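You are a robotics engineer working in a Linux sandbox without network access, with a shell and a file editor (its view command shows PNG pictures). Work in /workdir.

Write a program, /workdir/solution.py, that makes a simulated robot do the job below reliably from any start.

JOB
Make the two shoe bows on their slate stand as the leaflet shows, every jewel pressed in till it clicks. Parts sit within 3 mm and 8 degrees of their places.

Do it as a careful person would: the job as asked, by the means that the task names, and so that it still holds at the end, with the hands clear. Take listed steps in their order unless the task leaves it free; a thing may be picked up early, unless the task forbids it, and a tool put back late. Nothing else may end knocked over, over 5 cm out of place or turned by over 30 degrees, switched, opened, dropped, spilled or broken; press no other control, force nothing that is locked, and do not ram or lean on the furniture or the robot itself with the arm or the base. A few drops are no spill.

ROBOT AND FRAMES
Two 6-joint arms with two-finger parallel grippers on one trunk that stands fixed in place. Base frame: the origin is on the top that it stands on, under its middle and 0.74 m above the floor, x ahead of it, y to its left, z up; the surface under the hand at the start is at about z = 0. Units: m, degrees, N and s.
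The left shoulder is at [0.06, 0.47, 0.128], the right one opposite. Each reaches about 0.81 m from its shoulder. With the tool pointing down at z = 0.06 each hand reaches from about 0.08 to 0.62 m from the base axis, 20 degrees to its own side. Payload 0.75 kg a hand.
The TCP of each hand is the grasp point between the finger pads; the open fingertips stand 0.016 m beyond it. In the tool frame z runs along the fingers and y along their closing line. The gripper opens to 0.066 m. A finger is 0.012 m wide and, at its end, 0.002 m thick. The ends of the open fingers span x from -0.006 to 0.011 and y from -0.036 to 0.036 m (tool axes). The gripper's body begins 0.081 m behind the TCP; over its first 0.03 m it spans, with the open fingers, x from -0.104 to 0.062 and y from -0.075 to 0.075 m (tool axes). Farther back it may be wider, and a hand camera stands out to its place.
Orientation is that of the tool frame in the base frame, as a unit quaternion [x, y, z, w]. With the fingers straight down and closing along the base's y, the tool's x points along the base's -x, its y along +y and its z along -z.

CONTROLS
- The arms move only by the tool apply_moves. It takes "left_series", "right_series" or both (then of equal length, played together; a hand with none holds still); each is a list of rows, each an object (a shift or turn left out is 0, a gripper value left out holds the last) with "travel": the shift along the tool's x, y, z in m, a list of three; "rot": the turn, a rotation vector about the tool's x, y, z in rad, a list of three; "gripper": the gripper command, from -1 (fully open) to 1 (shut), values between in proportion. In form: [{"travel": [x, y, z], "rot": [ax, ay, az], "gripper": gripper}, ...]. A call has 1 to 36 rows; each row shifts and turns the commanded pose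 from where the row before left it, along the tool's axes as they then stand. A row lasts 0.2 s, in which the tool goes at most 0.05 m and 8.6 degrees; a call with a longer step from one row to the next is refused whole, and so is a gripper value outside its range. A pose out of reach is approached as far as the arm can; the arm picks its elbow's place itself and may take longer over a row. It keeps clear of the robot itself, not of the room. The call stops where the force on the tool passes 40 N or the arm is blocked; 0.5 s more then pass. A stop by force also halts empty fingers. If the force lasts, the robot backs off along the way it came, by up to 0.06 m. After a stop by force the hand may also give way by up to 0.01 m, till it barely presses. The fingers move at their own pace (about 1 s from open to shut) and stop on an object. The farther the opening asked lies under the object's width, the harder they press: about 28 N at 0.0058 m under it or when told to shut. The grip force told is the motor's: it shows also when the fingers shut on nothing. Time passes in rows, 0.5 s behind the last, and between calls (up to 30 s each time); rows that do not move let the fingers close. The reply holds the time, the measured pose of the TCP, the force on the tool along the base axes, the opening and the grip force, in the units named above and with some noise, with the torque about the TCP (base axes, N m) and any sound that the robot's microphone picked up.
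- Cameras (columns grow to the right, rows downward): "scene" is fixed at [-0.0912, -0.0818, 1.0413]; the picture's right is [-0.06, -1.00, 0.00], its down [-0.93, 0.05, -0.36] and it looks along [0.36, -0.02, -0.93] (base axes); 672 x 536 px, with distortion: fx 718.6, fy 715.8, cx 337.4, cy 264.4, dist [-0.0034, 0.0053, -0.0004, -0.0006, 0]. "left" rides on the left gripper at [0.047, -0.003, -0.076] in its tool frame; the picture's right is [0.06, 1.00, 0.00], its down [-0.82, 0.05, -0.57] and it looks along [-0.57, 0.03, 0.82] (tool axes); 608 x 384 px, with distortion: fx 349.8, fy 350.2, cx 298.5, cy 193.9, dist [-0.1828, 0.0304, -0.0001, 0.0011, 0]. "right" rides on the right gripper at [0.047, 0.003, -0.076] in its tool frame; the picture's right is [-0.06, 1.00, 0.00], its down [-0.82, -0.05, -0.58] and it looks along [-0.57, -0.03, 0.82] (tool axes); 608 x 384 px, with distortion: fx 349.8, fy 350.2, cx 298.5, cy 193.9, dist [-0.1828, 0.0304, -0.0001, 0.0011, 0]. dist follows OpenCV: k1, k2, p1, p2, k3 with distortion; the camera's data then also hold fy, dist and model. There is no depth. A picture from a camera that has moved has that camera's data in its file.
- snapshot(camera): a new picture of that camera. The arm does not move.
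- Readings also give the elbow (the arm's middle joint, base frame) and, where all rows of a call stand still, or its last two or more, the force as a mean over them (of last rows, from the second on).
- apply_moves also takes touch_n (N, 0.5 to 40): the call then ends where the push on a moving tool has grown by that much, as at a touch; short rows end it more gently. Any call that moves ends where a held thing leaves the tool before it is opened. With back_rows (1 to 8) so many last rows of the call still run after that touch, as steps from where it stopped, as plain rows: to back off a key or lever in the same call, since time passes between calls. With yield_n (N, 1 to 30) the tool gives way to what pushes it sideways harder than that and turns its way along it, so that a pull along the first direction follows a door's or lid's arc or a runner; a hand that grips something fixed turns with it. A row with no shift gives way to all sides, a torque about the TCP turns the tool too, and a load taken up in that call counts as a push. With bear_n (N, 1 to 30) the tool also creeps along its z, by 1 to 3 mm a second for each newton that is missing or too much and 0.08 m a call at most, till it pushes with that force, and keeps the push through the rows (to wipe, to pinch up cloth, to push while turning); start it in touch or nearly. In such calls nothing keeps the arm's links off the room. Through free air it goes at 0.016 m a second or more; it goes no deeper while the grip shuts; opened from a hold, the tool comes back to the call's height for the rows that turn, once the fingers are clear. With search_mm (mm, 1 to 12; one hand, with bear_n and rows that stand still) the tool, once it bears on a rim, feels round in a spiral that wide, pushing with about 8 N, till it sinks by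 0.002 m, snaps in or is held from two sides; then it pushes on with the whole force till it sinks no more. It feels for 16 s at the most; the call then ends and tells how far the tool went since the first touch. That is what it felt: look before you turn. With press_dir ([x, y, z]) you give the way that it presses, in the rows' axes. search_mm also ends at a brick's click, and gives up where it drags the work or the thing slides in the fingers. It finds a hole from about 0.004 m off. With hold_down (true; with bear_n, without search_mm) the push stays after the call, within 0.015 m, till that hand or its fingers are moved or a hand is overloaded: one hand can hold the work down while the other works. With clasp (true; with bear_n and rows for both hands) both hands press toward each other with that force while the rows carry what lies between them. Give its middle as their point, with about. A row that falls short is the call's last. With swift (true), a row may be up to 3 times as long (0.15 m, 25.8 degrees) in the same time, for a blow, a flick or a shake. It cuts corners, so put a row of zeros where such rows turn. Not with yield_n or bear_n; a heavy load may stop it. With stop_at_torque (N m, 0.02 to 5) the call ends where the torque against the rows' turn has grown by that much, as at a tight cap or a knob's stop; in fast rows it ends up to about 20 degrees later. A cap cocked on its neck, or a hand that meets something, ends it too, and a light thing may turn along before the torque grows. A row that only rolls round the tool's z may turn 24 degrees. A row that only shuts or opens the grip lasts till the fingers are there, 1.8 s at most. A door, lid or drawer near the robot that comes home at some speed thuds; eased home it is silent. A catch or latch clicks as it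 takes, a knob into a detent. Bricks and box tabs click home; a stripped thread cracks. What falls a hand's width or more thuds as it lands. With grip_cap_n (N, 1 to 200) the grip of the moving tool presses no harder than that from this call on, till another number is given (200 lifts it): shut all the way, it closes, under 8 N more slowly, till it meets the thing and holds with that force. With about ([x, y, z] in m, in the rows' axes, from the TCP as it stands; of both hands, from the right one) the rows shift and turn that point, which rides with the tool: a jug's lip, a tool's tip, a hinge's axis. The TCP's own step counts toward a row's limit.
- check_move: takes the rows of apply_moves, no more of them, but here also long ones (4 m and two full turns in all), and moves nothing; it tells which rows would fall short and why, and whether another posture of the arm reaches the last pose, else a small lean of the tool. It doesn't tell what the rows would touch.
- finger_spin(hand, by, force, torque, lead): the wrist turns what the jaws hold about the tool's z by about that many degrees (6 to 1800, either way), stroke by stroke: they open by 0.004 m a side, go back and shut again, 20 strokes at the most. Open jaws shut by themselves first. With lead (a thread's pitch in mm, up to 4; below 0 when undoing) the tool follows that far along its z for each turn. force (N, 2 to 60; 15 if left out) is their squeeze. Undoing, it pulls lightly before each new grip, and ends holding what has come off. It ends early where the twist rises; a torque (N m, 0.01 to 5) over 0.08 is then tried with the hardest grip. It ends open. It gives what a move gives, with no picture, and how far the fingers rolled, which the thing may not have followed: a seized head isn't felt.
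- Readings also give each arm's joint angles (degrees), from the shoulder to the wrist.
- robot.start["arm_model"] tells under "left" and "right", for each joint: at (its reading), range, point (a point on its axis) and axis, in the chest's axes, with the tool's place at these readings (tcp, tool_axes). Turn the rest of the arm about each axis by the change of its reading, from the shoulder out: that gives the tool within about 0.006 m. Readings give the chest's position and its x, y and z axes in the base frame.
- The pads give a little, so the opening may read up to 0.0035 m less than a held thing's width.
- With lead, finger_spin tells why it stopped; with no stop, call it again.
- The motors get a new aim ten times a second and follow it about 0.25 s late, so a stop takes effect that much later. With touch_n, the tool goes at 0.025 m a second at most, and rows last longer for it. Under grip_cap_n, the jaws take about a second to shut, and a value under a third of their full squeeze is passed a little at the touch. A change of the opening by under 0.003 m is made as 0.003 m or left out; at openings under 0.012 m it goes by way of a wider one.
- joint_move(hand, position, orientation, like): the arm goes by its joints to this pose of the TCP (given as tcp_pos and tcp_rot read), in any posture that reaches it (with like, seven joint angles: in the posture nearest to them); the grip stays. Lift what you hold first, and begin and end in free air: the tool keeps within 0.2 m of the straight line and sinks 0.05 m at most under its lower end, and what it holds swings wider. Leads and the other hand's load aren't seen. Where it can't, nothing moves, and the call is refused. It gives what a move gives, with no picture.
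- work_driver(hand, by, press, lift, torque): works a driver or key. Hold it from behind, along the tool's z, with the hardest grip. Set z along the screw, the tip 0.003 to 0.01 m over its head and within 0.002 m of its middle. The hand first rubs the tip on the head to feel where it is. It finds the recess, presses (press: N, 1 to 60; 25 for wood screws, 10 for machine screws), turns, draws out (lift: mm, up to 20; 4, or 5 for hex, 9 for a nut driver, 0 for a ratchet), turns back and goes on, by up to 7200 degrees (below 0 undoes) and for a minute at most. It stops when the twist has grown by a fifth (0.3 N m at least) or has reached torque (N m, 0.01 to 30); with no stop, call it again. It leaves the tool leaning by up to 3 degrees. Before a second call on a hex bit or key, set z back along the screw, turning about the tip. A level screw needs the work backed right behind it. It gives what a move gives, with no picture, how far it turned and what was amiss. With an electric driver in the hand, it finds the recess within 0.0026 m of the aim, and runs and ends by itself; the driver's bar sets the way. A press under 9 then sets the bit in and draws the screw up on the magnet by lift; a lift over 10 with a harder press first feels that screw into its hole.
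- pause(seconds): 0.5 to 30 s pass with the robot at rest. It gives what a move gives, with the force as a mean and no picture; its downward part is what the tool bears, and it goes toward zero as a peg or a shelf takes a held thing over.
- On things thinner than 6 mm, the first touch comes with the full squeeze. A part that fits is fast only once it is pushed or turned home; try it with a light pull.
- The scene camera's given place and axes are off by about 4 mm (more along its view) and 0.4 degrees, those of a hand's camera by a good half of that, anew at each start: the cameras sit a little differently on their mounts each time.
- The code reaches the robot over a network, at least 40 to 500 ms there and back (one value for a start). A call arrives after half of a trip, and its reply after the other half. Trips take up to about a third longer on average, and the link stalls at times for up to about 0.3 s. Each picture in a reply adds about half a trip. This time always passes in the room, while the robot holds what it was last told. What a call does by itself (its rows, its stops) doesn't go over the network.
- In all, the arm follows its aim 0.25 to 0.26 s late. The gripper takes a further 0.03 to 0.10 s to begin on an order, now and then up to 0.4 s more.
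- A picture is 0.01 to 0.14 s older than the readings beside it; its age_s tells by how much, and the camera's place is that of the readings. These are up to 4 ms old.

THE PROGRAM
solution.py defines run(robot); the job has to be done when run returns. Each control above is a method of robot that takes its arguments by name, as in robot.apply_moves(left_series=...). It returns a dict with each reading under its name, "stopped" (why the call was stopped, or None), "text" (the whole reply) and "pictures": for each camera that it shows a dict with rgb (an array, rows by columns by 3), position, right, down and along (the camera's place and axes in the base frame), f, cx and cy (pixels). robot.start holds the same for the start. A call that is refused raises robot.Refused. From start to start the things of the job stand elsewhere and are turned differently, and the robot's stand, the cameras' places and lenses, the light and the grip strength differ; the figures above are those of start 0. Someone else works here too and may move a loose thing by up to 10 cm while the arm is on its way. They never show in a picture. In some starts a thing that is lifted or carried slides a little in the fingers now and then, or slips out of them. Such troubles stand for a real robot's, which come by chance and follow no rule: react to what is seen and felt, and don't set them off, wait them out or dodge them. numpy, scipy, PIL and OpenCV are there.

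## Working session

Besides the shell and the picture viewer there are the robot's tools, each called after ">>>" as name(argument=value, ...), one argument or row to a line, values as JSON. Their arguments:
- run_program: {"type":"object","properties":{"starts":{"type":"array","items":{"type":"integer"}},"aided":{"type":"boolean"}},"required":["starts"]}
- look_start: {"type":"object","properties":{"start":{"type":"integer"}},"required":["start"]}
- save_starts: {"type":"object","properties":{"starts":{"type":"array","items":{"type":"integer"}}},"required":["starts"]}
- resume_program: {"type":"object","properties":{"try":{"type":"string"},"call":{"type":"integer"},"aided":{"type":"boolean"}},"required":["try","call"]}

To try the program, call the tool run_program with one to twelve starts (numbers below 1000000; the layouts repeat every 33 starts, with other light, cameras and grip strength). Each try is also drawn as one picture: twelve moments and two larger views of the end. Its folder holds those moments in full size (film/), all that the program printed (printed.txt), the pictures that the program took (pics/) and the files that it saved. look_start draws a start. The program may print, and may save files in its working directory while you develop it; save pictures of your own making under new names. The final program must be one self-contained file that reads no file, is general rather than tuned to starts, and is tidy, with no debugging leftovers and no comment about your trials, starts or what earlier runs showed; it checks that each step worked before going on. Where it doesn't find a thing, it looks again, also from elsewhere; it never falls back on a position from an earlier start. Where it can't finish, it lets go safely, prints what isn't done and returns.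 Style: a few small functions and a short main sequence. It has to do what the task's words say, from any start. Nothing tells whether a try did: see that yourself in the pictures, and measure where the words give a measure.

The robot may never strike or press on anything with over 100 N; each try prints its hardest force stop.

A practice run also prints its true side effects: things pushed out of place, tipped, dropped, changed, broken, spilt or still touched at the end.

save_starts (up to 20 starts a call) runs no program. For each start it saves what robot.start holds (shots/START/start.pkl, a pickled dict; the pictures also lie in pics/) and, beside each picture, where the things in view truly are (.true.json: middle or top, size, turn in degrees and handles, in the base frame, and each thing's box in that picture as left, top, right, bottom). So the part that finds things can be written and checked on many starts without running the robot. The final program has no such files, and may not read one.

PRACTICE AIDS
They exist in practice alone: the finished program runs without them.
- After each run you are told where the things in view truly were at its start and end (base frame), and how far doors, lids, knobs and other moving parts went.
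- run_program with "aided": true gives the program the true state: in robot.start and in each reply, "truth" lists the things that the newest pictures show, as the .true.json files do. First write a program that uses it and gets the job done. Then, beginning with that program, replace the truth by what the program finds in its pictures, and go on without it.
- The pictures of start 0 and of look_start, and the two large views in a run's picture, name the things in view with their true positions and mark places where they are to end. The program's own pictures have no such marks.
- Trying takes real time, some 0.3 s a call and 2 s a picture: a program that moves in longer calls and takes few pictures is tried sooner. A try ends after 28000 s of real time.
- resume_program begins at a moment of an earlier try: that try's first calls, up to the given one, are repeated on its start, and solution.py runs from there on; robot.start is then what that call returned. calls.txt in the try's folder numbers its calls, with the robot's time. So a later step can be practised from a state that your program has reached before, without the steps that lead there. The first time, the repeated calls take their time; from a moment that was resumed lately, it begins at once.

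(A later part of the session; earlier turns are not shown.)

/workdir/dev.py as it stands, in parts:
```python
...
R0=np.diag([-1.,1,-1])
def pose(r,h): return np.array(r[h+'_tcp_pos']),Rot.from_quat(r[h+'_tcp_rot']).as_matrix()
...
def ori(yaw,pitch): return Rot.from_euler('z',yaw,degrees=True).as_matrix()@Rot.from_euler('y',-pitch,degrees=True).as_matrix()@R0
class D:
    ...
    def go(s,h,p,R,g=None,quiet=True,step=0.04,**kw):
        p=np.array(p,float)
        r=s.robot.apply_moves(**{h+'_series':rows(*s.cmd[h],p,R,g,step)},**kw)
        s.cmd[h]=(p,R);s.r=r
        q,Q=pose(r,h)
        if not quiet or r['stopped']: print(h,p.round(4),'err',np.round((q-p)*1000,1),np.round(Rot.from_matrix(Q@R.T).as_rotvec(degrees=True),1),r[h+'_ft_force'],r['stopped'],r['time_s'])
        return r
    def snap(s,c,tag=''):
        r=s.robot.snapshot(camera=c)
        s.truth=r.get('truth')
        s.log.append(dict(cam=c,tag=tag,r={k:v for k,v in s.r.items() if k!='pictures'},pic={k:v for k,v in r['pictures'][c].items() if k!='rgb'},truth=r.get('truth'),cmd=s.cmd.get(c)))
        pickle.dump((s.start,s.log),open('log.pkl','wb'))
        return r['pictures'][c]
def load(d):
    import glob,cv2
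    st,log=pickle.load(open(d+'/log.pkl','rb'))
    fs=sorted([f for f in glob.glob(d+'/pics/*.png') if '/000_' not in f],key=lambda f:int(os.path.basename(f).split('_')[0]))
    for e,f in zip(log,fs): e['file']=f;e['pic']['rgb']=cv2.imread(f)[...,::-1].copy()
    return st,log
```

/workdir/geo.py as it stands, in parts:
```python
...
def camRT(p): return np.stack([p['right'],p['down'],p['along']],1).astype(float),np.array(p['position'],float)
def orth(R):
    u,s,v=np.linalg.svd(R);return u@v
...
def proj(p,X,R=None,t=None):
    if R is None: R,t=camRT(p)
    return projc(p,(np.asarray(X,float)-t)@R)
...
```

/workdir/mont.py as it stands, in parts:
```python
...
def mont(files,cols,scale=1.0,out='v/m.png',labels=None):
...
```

```bash
cd /workdir; cat > fit2.py <<'E'
from dev import *;from geo import *
from scipy.optimize import least_squares
np.set_printoptions(suppress=True,linewidth=200)
out=pickle.load(open('cal0.pkl','rb'))
IDX=[0,1,3,4,5,6]
def fk(am,q):
    R=np.eye(3);t=np.zeros(3);A=[];P=[]
    for j,i in enumerate(IDX):
        a=np.array(am['axis'][i]);a/=np.linalg.norm(a);p=np.array(am['point'][i])+[0,0,.128]
        A.append(R@a);P.append(R@p+t)
        Q=Rot.from_rotvec(a*np.radians(q[j]-am['at'][i])).as_matrix()
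        t=R@(p-Q@p)+t;R=R@Q
    return R,t,np.array(A),np.array(P),R@(np.array(am['tcp'])+[0,0,.128])+t
def torq(A,P,tcp):
    # masses at link middles
    pts=[(P[1]+P[2])/2,(P[2]+P[4])/2,(P[4]+tcp)/2];m=[.8,.7,.8];own=[1,2,5]
    return np.array([sum(mm*np.cross(c-P[j],[0,0,-9.8])@A[j] for c,mm,o in zip(pts,m,own) if o>=j) for j in range(6)])
def model(o,x,mode):
    q=np.array(o['e']['r'][o['h']+'_joint angles'])[IDX]
    R,t,A,P,tcp=fk(o['am'],q)
    tau=torq(A,P,tcp)
    dq=x[:6]+x[12:18]*tau*(mode>0)
    R2,t2,*_=fk(o['am'],q+dq)
    D=R2@R.T;dt=t2-D@t
    Rc=D@o['R0'];tc=D@o['t0']+dt
    return Rc@Rot.from_rotvec(x[6:9],degrees=True).as_matrix(),tc+Rc@x[9:12]*1e-3+x[18:21]*1e-3*(mode>1)
for s in(0,1,6):
  for h in('right','left'):
    O=[o for o in out if o['s']==s and o['h']==h and o['c']<0.13]
    for mode in(0,1,2):
        def f(x,raw=False):
            r=[];E=[]
            for o in O:
                R,t=model(o,x,mode);d=np.r_[Rot.from_matrix(R@o['R'].T).as_rotvec(),t-o['t']]
                C=np.linalg.inv(o['H'])*9+np.diag(np.array([.001]*3+[.0003]*3)**2)
                r.append(np.linalg.solve(np.linalg.cholesky(C),d));E.append(d)
            if raw: return np.array(E),np.array(r)
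            return np.r_[np.concatenate(r),x/np.r_[[3]*6,[.3]*3,[2.5]*3,[1]*6,[5]*3]]
        x=least_squares(f,np.zeros(21),loss='soft_l1').x
        E,r=f(x,True)
        print(s,h,len(O),mode,'dq',x[:6].round(1),'cam',x[6:12].round(1),'k',x[12:18].round(2),'b',x[18:].round(1),'rms',np.r_[np.degrees(np.median(abs(E[:,:3]),0)),1e3*np.median(abs(E[:,3:]),0)].round(2),np.sqrt((r**2).mean()).round(2))
E
python3 fit2.py
```

```text
0 right 11 0 dq [ 0.3 -1.2  1.1  1.9 -2.4 -3.1] cam [-0.   0.2  0.   1.1  1.8 -3.5] k [0. 0. 0. 0. 0. 0.] b [0. 0. 0.] rms [0.1  0.21 0.05 1.01 1.32 0.81] 2.35
0 right 11 1 dq [ 0.2 -2.3  1.2  1.9 -1.9 -3.1] cam [ 0.1  0.2  0.1  1.2  0.3 -1.6] k [ 0.    0.18 -0.11  1.03  1.63 -0.  ] b [0. 0. 0.] rms [0.12 0.13 0.04 0.59 1.26 0.66] 1.92
0 right 11 2 dq [-0.5  0.2 -0.2  1.8 -1.9 -3.8] cam [-0.   0.1  0.   0.3  2.6 -4.1] k [-0.   -0.01 -0.16  0.09  0.32 -0.  ] b [-9.7 -2.3 -1.1] rms [0.08 0.08 0.04 0.53 0.59 0.18] 1.68
0 left 13 0 dq [ 2.2  0.6 -0.2 -5.1 -1.1  1.5] cam [-0.  -0.  -0.  -1.3  2.5 -7.3] k [0. 0. 0. 0. 0. 0.] b [0. 0. 0.] rms [0.07 0.39 0.06 1.97 0.58 1.11] 1.6
0 left 13 1 dq [ 2.2  0.3 -0.3 -5.1 -1.2  1.5] cam [-0.  -0.  -0.  -1.4  3.  -7.5] k [-0.    0.04  0.06  0.02 -0.44 -0.  ] b [0. 0. 0.] rms [0.06 0.33 0.06 1.64 0.39 0.74] 1.55
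0 left 13 2 dq [ 1.3  0.1  0.2 -5.2 -1.3  0.6] cam [-0.  -0.  -0.  -0.1  2.1 -6.4] k [-0.    0.03 -0.08  0.11 -0.24 -0.  ] b [-8.3 -4.1 -1.6] rms [0.06 0.14 0.08 0.71 0.78 0.55] 1.28
1 right 13 0 dq [-0.5  0.3 -0.4  0.3  1.6 -1.9] cam [ 0.1 -0.  -0.  -1.5 -0.5 -4.7] k [0. 0. 0. 0. 0. 0.] b [0. 0. 0.] rms [0.04 0.04 0.04 0.29 0.41 0.32] 0.65
1 right 13 1 dq [-0.5  0.4  0.4  0.3  1.6 -2. ] cam [ 0.1 -0.  -0.  -1.4 -0.6 -4.7] k [-0.   -0.02 -0.27 -0.02  0.23  0.  ] b [0. 0. 0.] rms [0.07 0.04 0.03 0.25 0.42 0.29] 0.61
1 right 13 2 dq [-0.2  0.2  0.5  0.4  1.6 -1.6] cam [ 0.1  0.  -0.  -1.1 -0.7 -4.4] k [ 0.   -0.01 -0.24  0.1   0.3   0.  ] b [ 2.6 -1.1  0.4] rms [0.04 0.05 0.02 0.2  0.18 0.28] 0.53
1 left 13 0 dq [-1.5 -1.2  0.5  5.3  0.  -1.1] cam [-0.2 -0.3 -0.1 -0.6 -0.7 -5.7] k [0. 0. 0. 0. 0. 0.] b [0. 0. 0.] rms [0.06 0.07 0.05 0.42 1.07 0.66] 1.2
1 left 13 1 dq [-1.5 -1.8  1.1  5.1  0.1 -1. ] cam [-0.1 -0.3 -0.1 -0.6 -0.8 -4.9] k [ 0.    0.08 -0.15  0.87  0.3   0.  ] b [0. 0. 0.] rms [0.1  0.08 0.06 0.37 0.95 0.44] 0.87
1 left 13 2 dq [-1.5 -0.5 -1.   5.3  0.1 -1.1] cam [-0.1 -0.3 -0.1 -1.2  0.8 -5.8] k [-0.   -0.    0.19 -0.22 -0.07  0.  ] b [-1.6  4.9 -0.1] rms [0.02 0.07 0.06 0.28 0.17 0.31] 0.48
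6 right 13 0 dq [ 0.  -0.8  0.5  1.5 -1.2  0.5] cam [-0.2  0.2  0.2 -3.1  1.5 -1.1] k [0. 0. 0. 0. 0. 0.] b [0. 0. 0.] rms [0.1  0.13 0.06 0.48 1.02 0.75] 1.21
6 right 13 1 dq [ 0.1 -1.4  1.   1.3 -1.   0.6] cam [-0.1  0.2  0.2 -3.   0.7  0.6] k [ 0.    0.08 -0.16  1.35  0.58  0.  ] b [0. 0. 0.] rms [0.12 0.06 0.06 0.19 1.15 0.46] 0.82
6 right 13 2 dq [-0.3 -0.1 -0.5  1.4 -1.1  0.2] cam [-0.1  0.2  0.2 -3.1  1.5  0.5] k [ 0.   -0.01  0.04  0.49  0.47  0.  ] b [-4.7 -3.   1. ] rms [0.05 0.06 0.06 0.12 0.56 0.33] 0.48
6 left 13 0 dq [-0.7 -0.3  0.3  1.9  0.2  0.8] cam [-0.   0.1  0.1 -2.6  0.9 -2.7] k [0. 0. 0. 0. 0. 0.] b [0. 0. 0.] rms [0.09 0.1  0.05 0.51 0.76 0.31] 0.79
6 left 13 1 dq [-0.7 -0.4  0.8  1.8  0.2  0.8] cam [-0.   0.1  0.1 -2.6  0.9 -2.7] k [ 0.    0.02 -0.13  0.09 -0.   -0.  ] b [0. 0. 0.] rms [0.08 0.07 0.06 0.43 0.75 0.24] 0.77
6 left 13 2 dq [-0.6  0.   0.6  1.9  0.1  0.9] cam [-0.   0.1  0.1 -2.8  0.9 -2.3] k [ 0.   -0.01 -0.13  0.    0.05 -0.  ] b [0.2 1.6 1.1] rms [0.07 0.07 0.06 0.38 0.67 0.23] 0.73
```

```bash
cd /workdir; cat >> dev.py <<'E'
IDX=[0,1,3,4,5,6]
class Kin:
    def __init__(s,am,z=.128):
        s.A=np.array(am['axis'])[IDX];s.A/=np.linalg.norm(s.A,axis=1)[:,None];s.P=np.array(am['point'])[IDX]+[0,0,z];s.at=np.array(am['at'])[IDX]
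        s.p=np.array(am['tcp'])+[0,0,z];s.R=Rot.from_matrix(np.array(am['tool_axes']).T).as_matrix()
    def fk(s,q):
        R=np.eye(3);t=np.zeros(3);A=[];P=[]
        Qs=Rot.from_rotvec(s.A*np.radians(q-s.at)[:,None]).as_matrix()
        for a,p,Q in zip(s.A,s.P,Qs):
            A.append(R@a);P.append(R@p+t);t=R@(p-Q@p)+t;R=R@Q
        p=R@s.p+t;A=np.array(A)
        return p,R@s.R,np.r_[np.cross(A,p-np.array(P)).T,A.T]*np.pi/180
    def ik(s,p,R,q):
        q=np.array(q,float)
        for _ in range(30):
            a,B,J=s.fk(q);e=np.r_[p-a,Rot.from_matrix(R@B.T).as_rotvec()]
            if abs(e).max()<1e-7: break
            d=np.linalg.solve(J,e);q=q+d/max(1,abs(d).max()/15)
        return q
E
cat > solution.py <<'E'
import sys; sys.path.insert(0,'/workdir')
from dev import *
def run(robot):
    d=D(robot); t0=time.time()
    d.go('left',[0.25,0.38,0.24],R0)
    h='right';K=Kin(d.start['arm_model'][h]);L=[];rng=np.random.default_rng(1)
    def rec(tag):
        q0=np.array(d.r[h+'_joint angles'])[IDX]
        L.append((tag,d.r['time_s'],K.ik(*d.cmd[h],q0),K.ik(*pose(d.r,h),q0),q0,d.cmd[h][0],pose(d.r,h)[0],d.r[h+'_ft_force']))
    def jq(q,tag):
        p,R,_=K.fk(q);d.go(h,p,R);rec(tag)
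    d.go(h,[0.31,-0.15,0.1],ori(0,0));rec('go')
    for k in range(3): d.r=robot.pause(seconds=0.5);rec('pause')
    q=L[-1][2].copy()
    for sg,n in((1,10),(-1,16),(1,14)):
        for k in range(n): q=q+sg*0.15;jq(q,'step')
        d.r=robot.pause(seconds=2);rec('pause')
    for pos,yaw,pit in(([0.31,-0.15,0.1],0,0),([0.25,-0.35,0.1],50,0),([0.45,-0.1,0.1],0,20),([0.31,0,0.08],90,0)):
        d.go(h,pos,ori(yaw,pit));rec('go');d.r=robot.pause(seconds=0.5);rec('pause');q=L[-1][2].copy()
        for k in range(14): jq(q+rng.uniform(-1.2,1.2,6),'rand')
    pickle.dump(L,open('L.pkl','wb'))
    print('real',t0,time.time()-t0)
E
```

```text
(no output)
```

>>> run_program(
  starts=[0,1],
)

```text
start 0: the program ran to its end; ended at 117 s after 112 calls; force stops 0; side effects: none; picture: runs/007_start0/film.png
truly, at the start (base frame, m): ribbon tail middle [0.241, 0.161, 0.015], turned -121.0 degrees; glitter bow middle [0.4, -0.453, 0.016], turned -102.0 degrees; ribbon tail middle [0.275, -0.339, 0.015], turned -32.0 degrees; glitter bow middle [0.43, 0.199, 0.016], turned 38.0 degrees; knot jewel middle [0.468, 0.086, 0.018], turned -174.0 degrees; knot jewel middle [0.416, -0.211, 0.018], turned -54.0 degrees; round jewel middle [0.367, 0.089, 0.018], turned 134.0 degrees; round jewel middle [0.429, 0.114, 0.018], turned 77.0 degrees; round jewel middle [0.37, -0.11, 0.018], turned 67.0 degrees; round jewel middle [0.461, -0.204, 0.018], turned -104.0 degrees; round jewel middle [0.427, 0.044, 0.018], turned 133.0 degrees; round jewel middle [0.396, -0.011, 0.018], turned -54.0 degrees; round jewel middle [0.467, 0.036, 0.018], turned 44.0 degrees; round jewel middle [0.39, 0.036, 0.018], turned 90.0 degrees; slate bow stand middle [0.283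, -0.08, 0.028], turned -90.0 degrees; bow project board middle [0.345, -0.08, 0.005], turned -90.0 degrees
truly, at the end (base frame, m): ribbon tail middle [0.241, 0.161, 0.015], turned -121.0 degrees; glitter bow middle [0.4, -0.453, 0.016], turned -102.0 degrees; ribbon tail middle [0.275, -0.339, 0.015], turned -32.0 degrees; glitter bow middle [0.43, 0.199, 0.016], turned 38.0 degrees; knot jewel middle [0.468, 0.086, 0.018], turned -174.0 degrees; knot jewel middle [0.416, -0.211, 0.018], turned -54.0 degrees; round jewel middle [0.367, 0.089, 0.018], turned 134.0 degrees; round jewel middle [0.429, 0.114, 0.018], turned 77.0 degrees; round jewel middle [0.37, -0.11, 0.018], turned 67.0 degrees; round jewel middle [0.461, -0.204, 0.018], turned -104.0 degrees; round jewel middle [0.427, 0.044, 0.018], turned 133.0 degrees; round jewel middle [0.396, -0.011, 0.018], turned -54.0 degrees; round jewel middle [0.467, 0.036, 0.018], turned 44.0 degrees; round jewel middle [0.39, 0.036, 0.018], turned 90.0 degrees; slate bow stand middle [0.283, -0.08, 0.028], turned -90.0 degrees; bow project board middle [0.345, -0.08, 0.005], turned -90.0 degrees
real 1798144376.4735677 152.66656303405762

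start 1: the program ran to its end; ended at 148 s after 112 calls; force stops 0; side effects: none; picture: runs/007_start1/film.png
truly, at the start (base frame, m): ribbon tail middle [0.186, 0.272, 0.011], turned 87.0 degrees; glitter bow middle [0.393, -0.338, 0.016], turned -105.0 degrees; ribbon tail middle [0.264, -0.34, 0.015], turned 89.0 degrees; glitter bow middle [0.438, 0.29, 0.016], turned -101.0 degrees; knot jewel middle [0.42, 0.12, 0.018], turned -90.0 degrees; knot jewel middle [0.472, 0.048, 0.018], turned 96.0 degrees; round jewel middle [0.395, 0.17, 0.018], turned 130.0 degrees; round jewel middle [0.421, -0.133, 0.018], turned -154.0 degrees; round jewel middle [0.376, -0.229, 0.018], turned 57.0 degrees; round jewel middle [0.478, -0.061, 0.018], turned 57.0 degrees; round jewel middle [0.482, 0.106, 0.018], turned 37.0 degrees; round jewel middle [0.392, -0.039, 0.018], turned 32.0 degrees; round jewel middle [0.43, 0.167, 0.018], turned -90.0 degrees; round jewel middle [0.38, 0.092, 0.018], turned 48.0 degrees; slate bow stand middle [0.283, -0.03, 0.028], turned -90.0 degrees; bow project board middle [0.345, -0.03, 0.005], turned -90.0 degrees
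truly, at the end (base frame, m): ribbon tail middle [0.186, 0.272, 0.011], turned 87.0 degrees; glitter bow middle [0.393, -0.338, 0.016], turned -105.0 degrees; ribbon tail middle [0.264, -0.34, 0.015], turned 89.0 degrees; glitter bow middle [0.438, 0.29, 0.016], turned -101.0 degrees; knot jewel middle [0.42, 0.12, 0.018], turned -90.0 degrees; knot jewel middle [0.472, 0.048, 0.018], turned 96.0 degrees; round jewel middle [0.395, 0.17, 0.018], turned 130.0 degrees; round jewel middle [0.421, -0.133, 0.018], turned -154.0 degrees; round jewel middle [0.376, -0.229, 0.018], turned 57.0 degrees; round jewel middle [0.478, -0.061, 0.018], turned 57.0 degrees; round jewel middle [0.482, 0.106, 0.018], turned 37.0 degrees; round jewel middle [0.392, -0.039, 0.018], turned 32.0 degrees; round jewel middle [0.43, 0.167, 0.018], turned -90.0 degrees; round jewel middle [0.38, 0.092, 0.018], turned 48.0 degrees; slate bow stand middle [0.283, -0.03, 0.028], turned -90.0 degrees; bow project board middle [0.345, -0.03, 0.005], turned -90.0 degrees
real 1798144375.9473312 180.09074234962463
```

```bash
cd /workdir; python3 -c "import matplotlib" ; cat > plot.py <<'E'
import numpy as np,cv2
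def plot(series,w=600,h=300,title='',xl=None,yl=None,dots=True):
    im=np.full((h,w,3),255,np.uint8);cols=[(200,0,0),(0,0,220),(0,150,0),(0,140,220),(200,0,200),(0,0,0),(150,150,0)]
    X=np.concatenate([np.asarray(s[0],float) for s in series]);Y=np.concatenate([np.asarray(s[1],float) for s in series])
    x0,x1=xl or (X.min(),X.max());y0,y1=yl or (Y.min(),Y.max())
    f=lambda x,y:(int(45+(x-x0)/(x1-x0+1e-12)*(w-55)),int(h-20-(y-y0)/(y1-y0+1e-12)*(h-40)))
    for y in np.linspace(y0,y1,5): cv2.line(im,f(x0,y),f(x1,y),(220,220,220));cv2.putText(im,'%.3g'%y,(2,f(x0,y)[1]+4),0,.35,(0,0,0))
    for x in np.linspace(x0,x1,5): cv2.line(im,f(x,y0),f(x,y1),(220,220,220));cv2.putText(im,'%.3g'%x,(f(x,y0)[0]-15,h-5),0,.35,(0,0,0))
    for k,s in enumerate(series):
        P=[f(x,y) for x,y in zip(s[0],s[1])]
        if len(s)<3: cv2.polylines(im,[np.array(P)],False,cols[k%7])
        if dots:
            for p in P: cv2.circle(im,p,2,cols[k%7],-1)
    cv2.putText(im,title,(150,12),0,.45,(0,0,0))
    return im
E
python3 - <<'E'
import pickle,glob,numpy as np
from plot import *;from mont import mont
np.set_printoptions(suppress=True,linewidth=200,precision=2)
ims=[]
for d in sorted(glob.glob('runs/*_start[01]'))[-2:]:
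    L=pickle.load(open(d+'/L.pkl','rb'))
    c=np.array([l[2] for l in L]);m=np.array([l[3] for l in L]);print(d,np.abs(m-np.array([l[4] for l in L])).max(0))
    for l in L:
        if l[0] in('go','pause'): print(l[0],l[1],l[3]-l[2],(l[6]-l[5])*1e3)
    for j in range(6):
        ims.append(plot([(range(47),c[:47,j]-c[0,j]),(range(47),m[:47,j]-c[0,j])],320,260,f'j{j}'))
    i=[k for k,l in enumerate(L) if l[0]=='rand']
    for j in range(6):
        ims.append(plot([([c[k,j]-m[k-1,j] for k in i[a*14:a*14+14]],[m[k,j]-m[k-1,j] for k in i[a*14:a*14+14]],0) for a in range(4)],320,260,f'j{j}',(-2,2),(-2,2)))
mont(ims,6,1,'v/m1.png')
E
```

```text
runs/007_start0 [0.1  0.13 0.13 0.16 0.2  0.21]
go 3.5 [-0.12  0.09 -0.29 -0.08  0.29 -0.21] [ 1.2 -0.3  0.8]
pause 4.7 [-0.19  0.07  0.01 -0.   -0.07 -0.31] [ 1.2 -0.7 -0.5]
pause 5.9 [-0.19  0.04  0.04 -0.   -0.08 -0.31] [ 1.1 -0.8 -0.5]
pause 7.1 [-0.15  0.09 -0.01 -0.08  0.01 -0.23] [ 1.  -0.8 -0.6]
pause 19.0 [-0.09 -0.53 -0.17 -0.07 -0.39  0.19] [2.28 1.69 4.33]
pause 36.5 [ 0.26  0.91  0.27 -0.04  0.23  0.13] [-2.94 -0.92 -7.94]
pause 52.0 [-0.03 -0.31 -0.31 -0.21 -0.01  0.3 ] [1.87 1.04 3.5 ]
go 52.9 [0.11 0.85 0.36 0.12 0.33 0.29] [-3.1 -2.1 -7.7]
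pause 54.1 [0.14 0.87 0.24 0.02 0.36 0.25] [-2.7 -1.7 -7.3]
go 68.8 [ 0.33  0.2  -0.21  0.44 -0.51  0.23] [1.  3.8 0.2]
pause 70.0 [ 0.22  0.09 -0.07  0.46 -0.42  0.12] [0.3 2.9 0. ]
go 85.5 [-0.23 -0.32  0.45  0.6   0.04 -0.43] [-1.3 -2.  -0.2]
pause 86.7 [-0.2  -0.4   0.58  0.36 -0.13 -0.17] [-0.9 -2.2  0.1]
go 102.7 [-0.04  0.01 -0.25 -0.41  0.48  0.18] [ 1.3 -1.4  1.2]
pause 103.9 [-0.04  0.04 -0.28 -0.41  0.49  0.18] [ 1.3 -1.3  1.1]
runs/007_start1 [0.11 0.14 0.19 0.15 0.23 0.18]
go 3.5 [ 0.35  0.74 -0.56  0.07  0.3   0.56] [-1.2  2.9 -2.5]
pause 5.0 [ 0.25  0.55 -0.15  0.24  0.06  0.16] [-1.8  1.8 -3.2]
pause 6.4 [ 0.25  0.53 -0.11  0.24  0.05  0.16] [-1.9  1.7 -3.2]
pause 7.9 [ 0.24  0.51 -0.1   0.24  0.06  0.16] [-1.9  1.6 -3.1]
pause 22.8 [-0.21 -0.66  0.13  0.19 -0.51 -0.14] [1.58 0.79 3.83]
pause 45.0 [-0.06  0.56  0.61  0.62 -0.15 -0.19] [-3.04 -1.22 -7.14]
pause 64.8 [-0.32 -0.68  0.12 -0.01 -0.33 -0.3 ] [ 2.36 -0.56  4.1 ]
go 66.0 [ 0.    0.49  0.49  0.51  0.27 -0.18] [-3.7 -2.  -5.8]
pause 67.5 [-0.07  0.42  0.5   0.54 -0.08 -0.39] [-2.6 -1.3 -5.4]
go 86.5 [ 0.25  0.45 -0.07  0.55 -1.02  0.11] [ 1.7  4.3 -1.4]
pause 88.0 [ 0.22  0.38  0.07  0.7  -0.99 -0.3 ] [ 0.8  4.1 -1.8]
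go 107.4 [-0.4  -0.88  1.37  0.83 -0.87 -0.39] [-1.6 -3.1  0.1]
pause 108.9 [-0.39 -0.71  0.96  0.75 -0.71 -0.41] [-0.6 -2.3  0.8]
go 128.8 [-0.07 -0.47  0.28 -0.18  0.    0.12] [ 0.7 -1.3  2.9]
pause 130.2 [-0.11 -0.33  0.01 -0.03  0.21  0.05] [ 0.8 -1.   3. ]Traceback (most recent call last):
  File "<string>", line 1, in <module>
    import matplotlib
ModuleNotFoundError: No module named 'matplotlib'
```

View /workdir/v/m1.png

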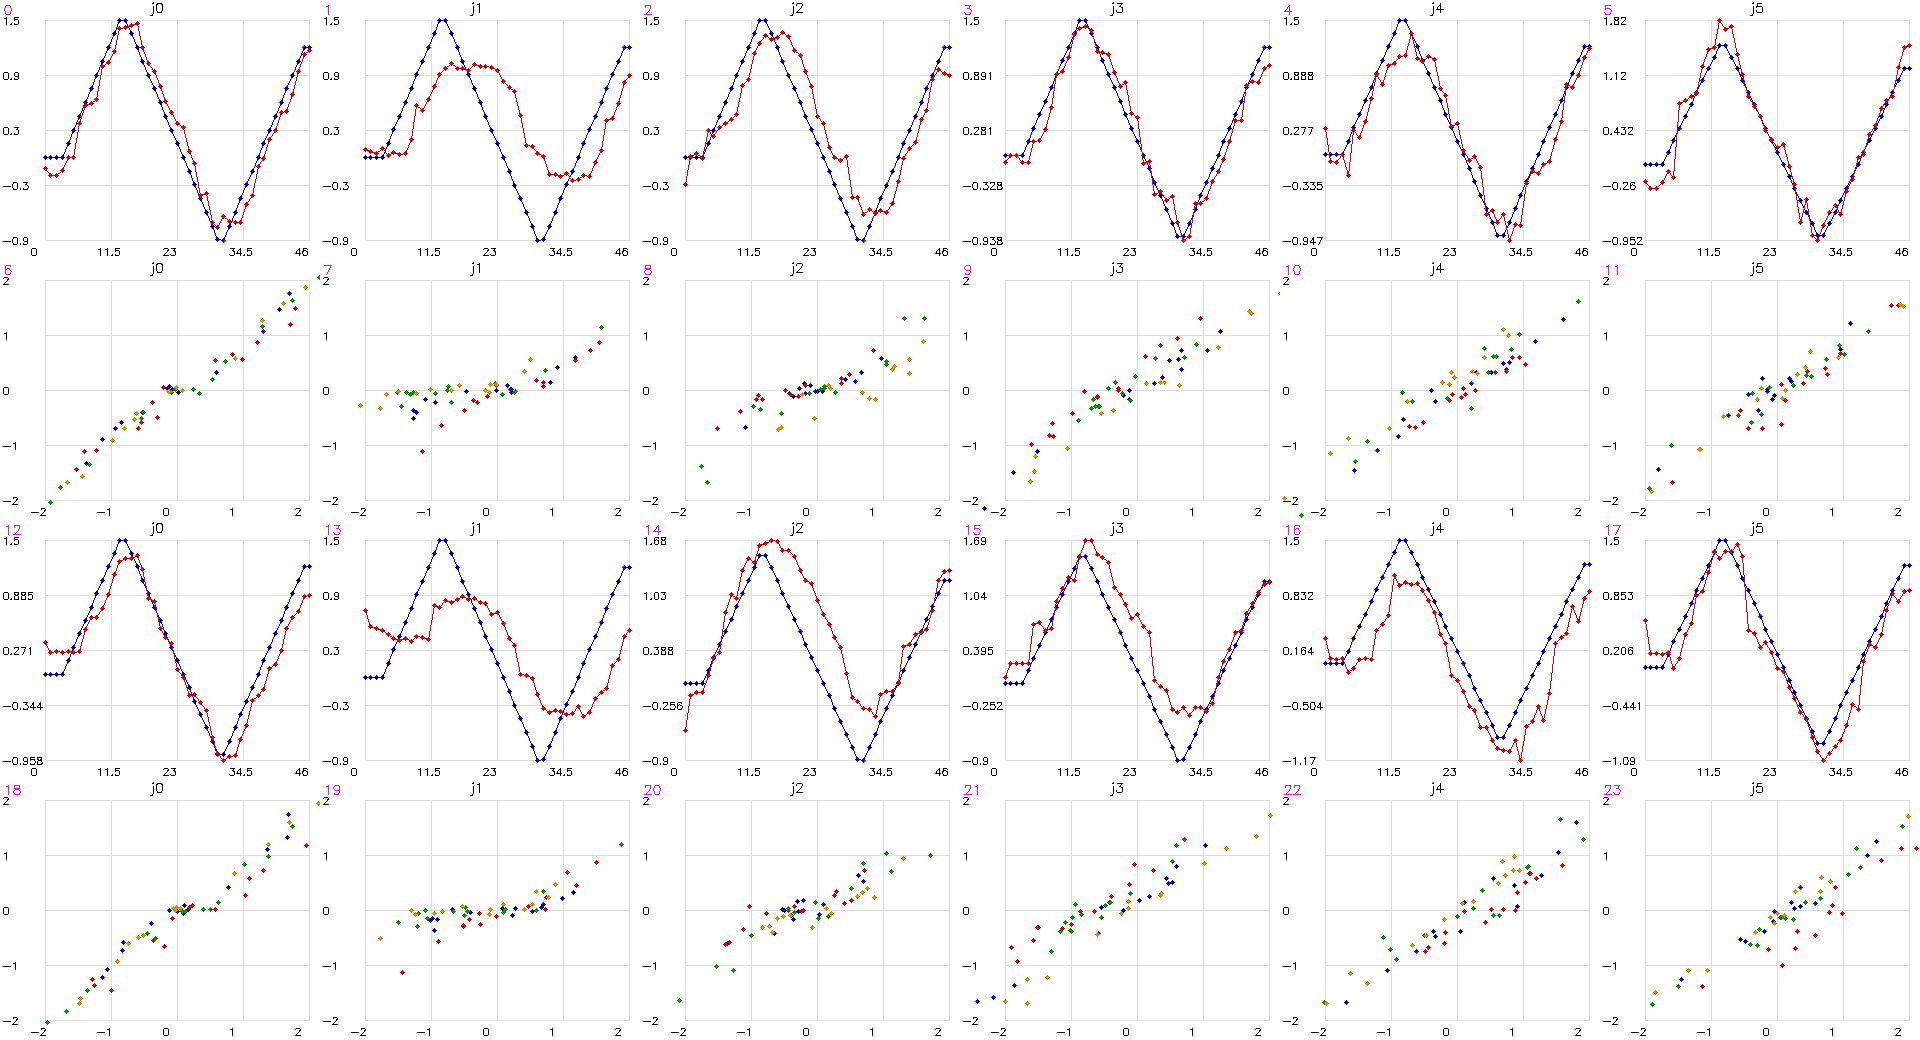

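```bash
cd /workdir; cat > solution.py <<'E'
import sys; sys.path.insert(0,'/workdir')
from dev import *
def run(robot):
    d=D(robot); t0=time.time()
    d.go('left',[0.25,0.38,0.24],R0)
    h='right'
    def v(p,yaw,pit,tag,g=None):
        d.go(h,p,ori(yaw,pit),g); d.r=robot.pause(seconds=0.5); d.snap(h,tag)
    def up(): d.go(h,d.cmd[h][0]+[0,0,0.05],d.cmd[h][1])
    for g in (-1,-.6,-.3,0,.3,.6,1):
        d.go(h,[0.25,-0.42,0.12],ori(0,-10),g); d.r=robot.pause(seconds=1); d.snap(h,'finger')
    v([0.27,-0.16,0.12],0,-10,'slate',-1)
    v([0.30,-0.16,0.075],0,-30,'post')
    v([0.29,-0.16,0.065],0,30,'post')
    v([0.315,-0.18,0.07],90,30,'post')
    v([0.315,-0.16,0.075],90,-20,'post')
    v([0.385,-0.21,0.05],0,30,'knot')
    v([0.35,-0.11,0.045],0,35,'green')
    v([0.39,-0.035,0.045],70,35,'yellow')
    v([0.416,-0.23,0.04],36,35,'knot')
    v([0.41,-0.21,0.06],36,-25,'knot')
    up()
    v([0.26,-0.335,0.07],-20,-35,'tail')
    v([0.24,-0.32,0.045],-20,25,'tail')
    up()
    v([0.40,-0.45,0.13],-12,-35,'bow')
    v([0.40,-0.41,0.12],-12,-35,'bow')
    v([0.37,-0.40,0.07],-12,25,'bow')
    up()
    h='left'
    v([0.42,0.19,0.12],-52,-35,'bow')
    v([0.42,0.19,0.06],-52,-25,'bow')
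    v([0.42,0.215,0.045],-52,30,'bow')
    v([0.38,0.185,0.045],-52,30,'bow')
    v([0.39,0.17,0.05],38,30,'bow')
E
```

```text
(no output)
```

>>> run_program(
  starts=[0],
  aided=true,
)

```text
start 0: the program ran to its end; ended at 101 s after 85 calls; force stops 0; side effects: none; picture: runs/008_start0/film.png
truly, at the start (base frame, m): ribbon tail middle [0.241, 0.161, 0.015], turned -121.0 degrees; glitter bow middle [0.4, -0.453, 0.016], turned -102.0 degrees; ribbon tail middle [0.275, -0.339, 0.015], turned -32.0 degrees; glitter bow middle [0.43, 0.199, 0.016], turned 38.0 degrees; knot jewel middle [0.468, 0.086, 0.018], turned -174.0 degrees; knot jewel middle [0.416, -0.211, 0.018], turned -54.0 degrees; round jewel middle [0.367, 0.089, 0.018], turned 134.0 degrees; round jewel middle [0.429, 0.114, 0.018], turned 77.0 degrees; round jewel middle [0.37, -0.11, 0.018], turned 67.0 degrees; round jewel middle [0.461, -0.204, 0.018], turned -104.0 degrees; round jewel middle [0.427, 0.044, 0.018], turned 133.0 degrees; round jewel middle [0.396, -0.011, 0.018], turned -54.0 degrees; round jewel middle [0.467, 0.036, 0.018], turned 44.0 degrees; round jewel middle [0.39, 0.036, 0.018], turned 90.0 degrees; slate bow stand middle [0.283, -0.08, 0.028], turned -90.0 degrees; bow project board middle [0.345, -0.08, 0.005], turned -90.0 degrees
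truly, at the end (base frame, m): ribbon tail middle [0.241, 0.161, 0.015], turned -121.0 degrees; glitter bow middle [0.4, -0.453, 0.016], turned -102.0 degrees; ribbon tail middle [0.275, -0.339, 0.015], turned -32.0 degrees; glitter bow middle [0.421, 0.194, 0.016], turned 40.0 degrees; knot jewel middle [0.468, 0.086, 0.018], turned -174.0 degrees; knot jewel middle [0.416, -0.211, 0.018], turned -54.0 degrees; round jewel middle [0.367, 0.089, 0.018], turned 134.0 degrees; round jewel middle [0.429, 0.114, 0.018], turned 77.0 degrees; round jewel middle [0.37, -0.11, 0.018], turned 68.0 degrees; round jewel middle [0.461, -0.204, 0.018], turned -104.0 degrees; round jewel middle [0.427, 0.044, 0.018], turned 134.0 degrees; round jewel middle [0.396, -0.011, 0.018], turned -54.0 degrees; round jewel middle [0.467, 0.036, 0.018], turned 44.0 degrees; round jewel middle [0.39, 0.036, 0.018], turned 90.0 degrees; bow project board middle [0.345, -0.08, 0.005], turned -90.0 degrees; slate bow stand middle [0.283, -0.08, 0.028], turned -90.0 degrees
```

```bash
cd /workdir; python3 - <<'E'
from dev import *;from mont import mont
import glob
st,log=load(sorted(glob.glob('runs/*_start0'))[-1])
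print([e['r']['right_width'] for e in log[:7]])
mont([e['pic']['rgb'][...,::-1] for e in log[:7]],4,0.8,'v/m2.png')
mont([e['pic']['rgb'][20:300,130:480,::-1] for e in log[7:]],5,1.15,'v/m1.png',[str(i) for i in range(7,40)])
E
```

```text
[0.0659, 0.0531, 0.0429, 0.033, 0.023, 0.0131, 0.0]
```

View /workdir/v/m1.png

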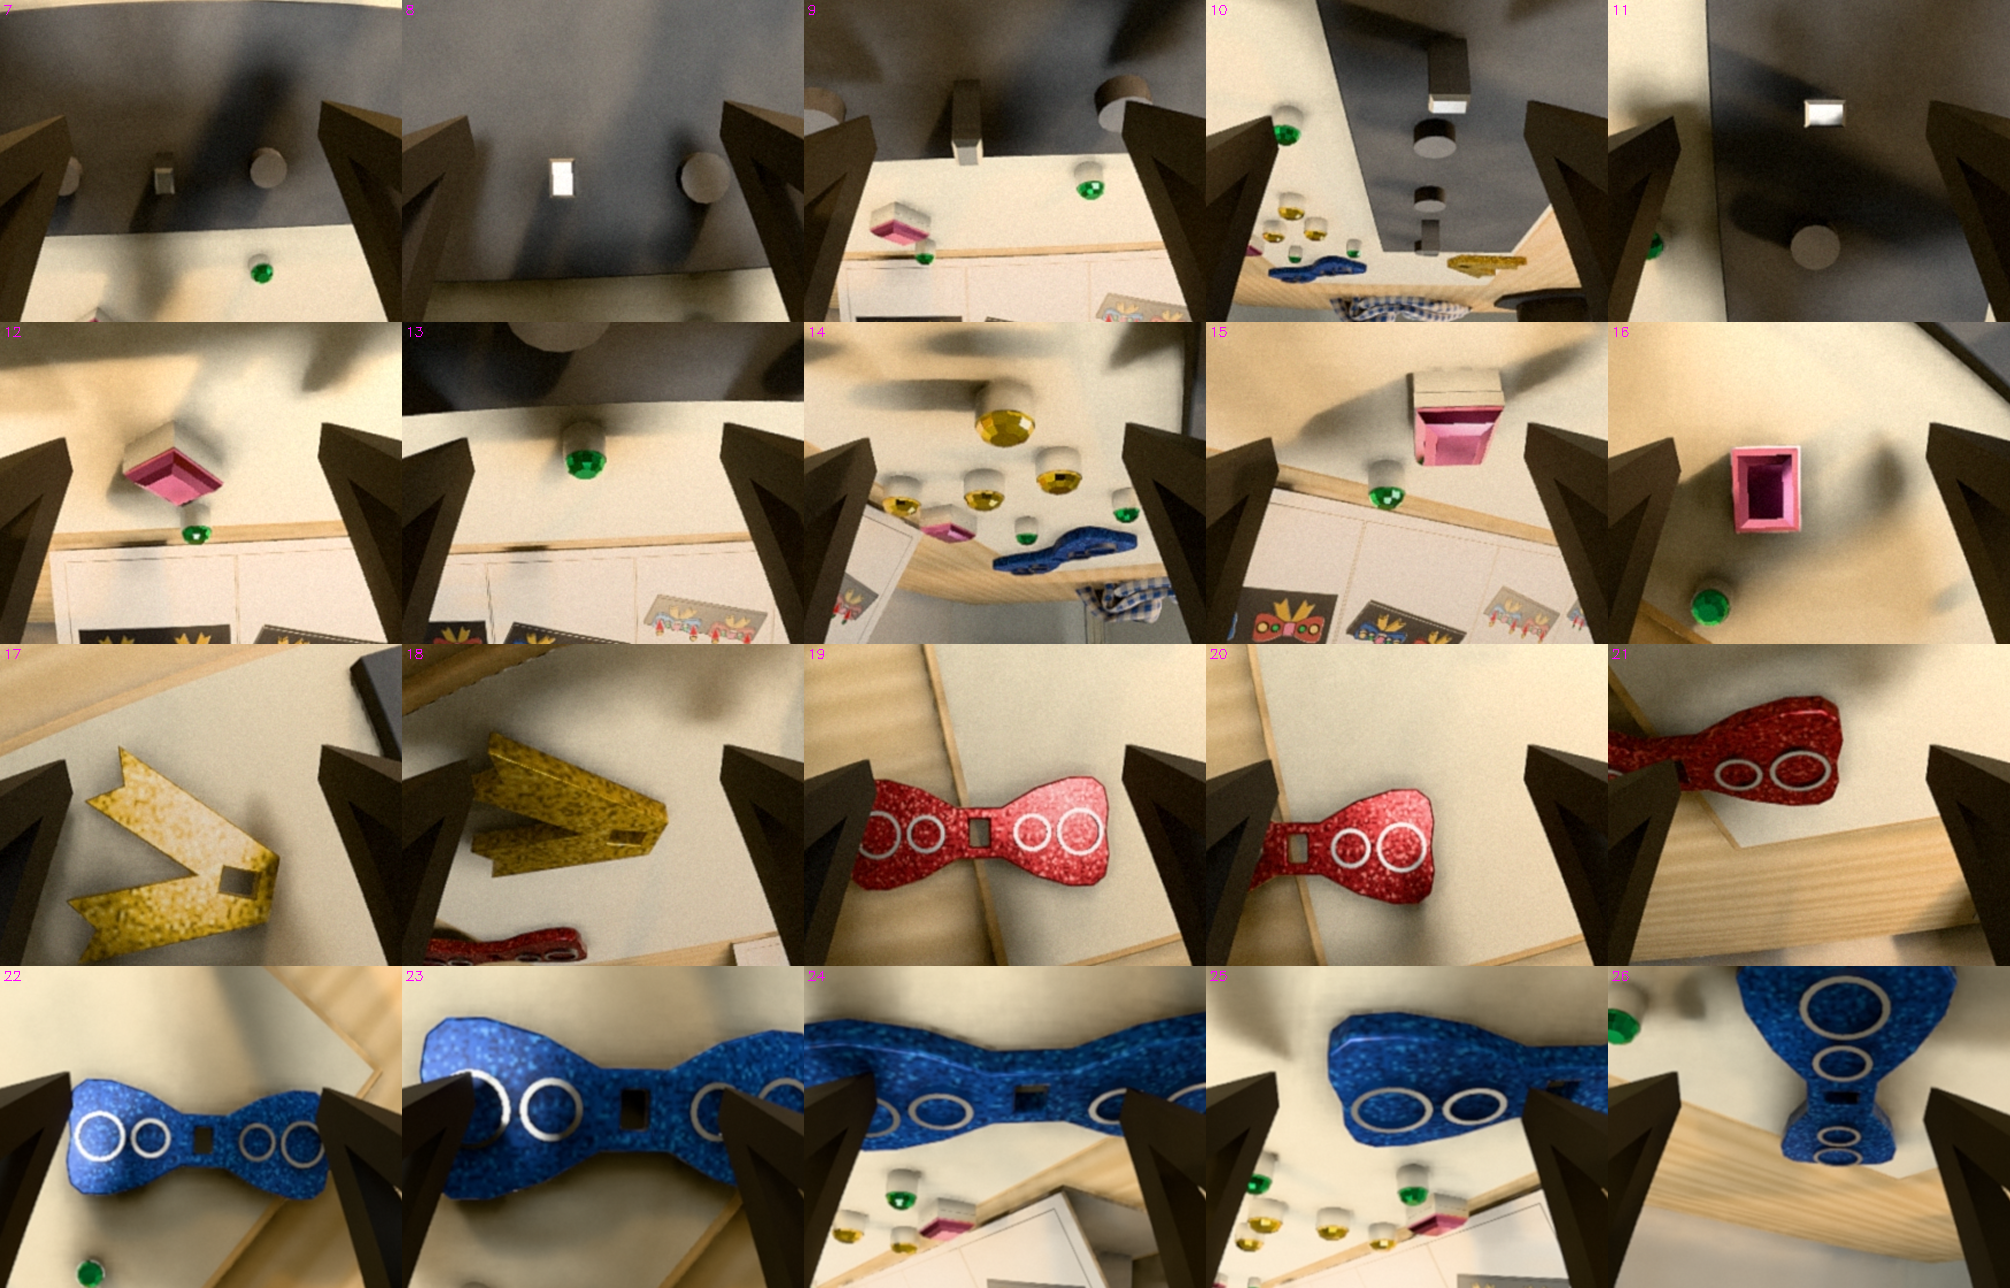

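View /workdir/v/m2.png

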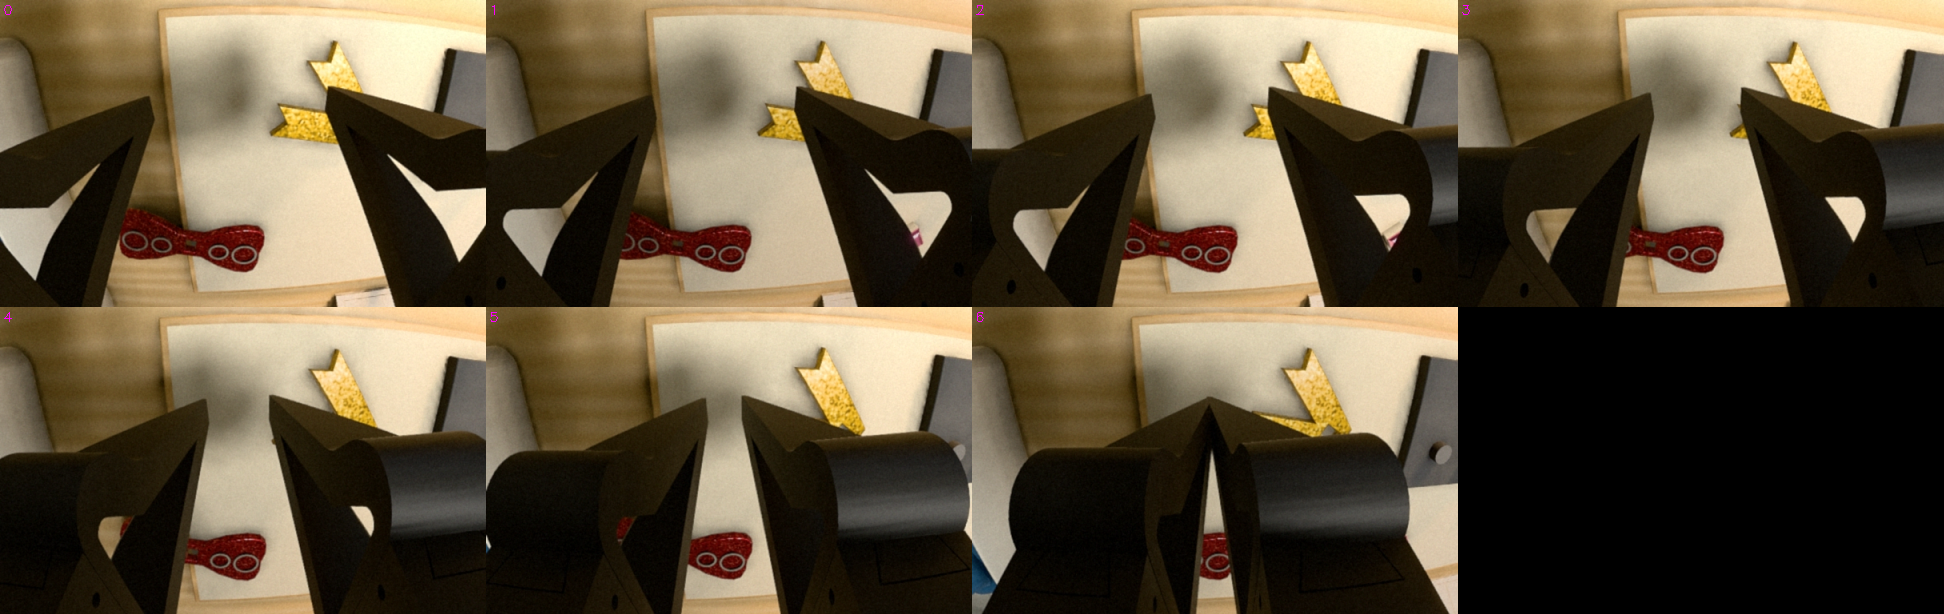

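```bash
cd /workdir; cat > cal0.py <<'E'
from dev import *;from geo import *
from scipy.optimize import least_squares
src=open('/workdir/fit2.py').read().split('for s in(0,1,6)')[0];exec(src)
def calib(s,h):
    O=[o for o in out if o['s']==s and o['h']==h and o['c']<0.13]
    def f(x):
        r=[]
        for o in O:
            R,t=model(o,x,2);d=np.r_[Rot.from_matrix(R@o['R'].T).as_rotvec(),t-o['t']]
            C=np.linalg.inv(o['H'])*9+np.diag(np.array([.001]*3+[.0003]*3)**2)
            r.append(np.linalg.solve(np.linalg.cholesky(C),d))
        return np.r_[np.concatenate(r),x/np.r_[[3]*6,[.3]*3,[2.5]*3,[.2]*6,[8]*3]]
    return least_squares(f,np.zeros(21),loss='soft_l1').x,O[0]['am']
C={h:calib(0,h) for h in('left','right')}
def cam(e):
    h=e['cam'];R0,t0=camRT(e['pic'])
    return model(dict(e=e,h=h,am=C[h][1],R0=orth(R0),t0=t0),C[h][0],2)
def ortho(e,R,t,c,yaw,w,h,s=8,plane='xy'):
    u,v=np.meshgrid((np.arange(int(w*s))+.5)/s-w/2,h/2-(np.arange(int(h*s))+.5)/s)
    Q=Rot.from_euler('z',yaw,degrees=True).as_matrix()
    X=(np.stack([u,v,0*u],-1) if plane=='xy' else np.stack([u,0*u,v],-1))*1e-3@Q.T+c
    uv=proj(e['pic'],X,R,t).astype(np.float32)
    im=cv2.remap(e['pic']['rgb'][...,::-1].copy(),uv[...,0],uv[...,1],cv2.INTER_CUBIC)
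    o=im.copy()
    for k in range(-200,201,5):
        x=int((k+w/2)*s);y=int((h/2-k)*s);col=(0,255,0) if k==0 else (255,255,0)
        cv2.line(o,(x,0),(x,im.shape[0]),col);cv2.line(o,(0,y),(im.shape[1],y),col)
    im=cv2.addWeighted(im,.75,o,.25,0)
    for k in range(-200,201,10):
        cv2.putText(im,str(k),(int((k+w/2)*s)-6,im.shape[0]-3),0,.35,(255,0,255));cv2.putText(im,str(k),(0,int((h/2-k)*s)+4),0,.35,(255,0,255))
    return im
E
python3 - <<'E'
from cal0 import *;from mont import mont
st,log=load('runs/008_start0')
o=lambda i,*a,**k:ortho(log[i],*cam(log[i]),*a,**k)
a=o(17,[.275,-.339,.019],-32,100,100,8)
b=o(19,[.4,-.453,.022],78,150,64,8)
c=o(22,[.43,.199,.022],38,150,64,8)
M=np.zeros((1030,2000,3),np.uint8);M[:800,:800]=a;M[:512,800:]=b;M[515:515+512,800:]=c
cv2.imwrite('v/m1.png',M)
E
```

```text
(no output)
```

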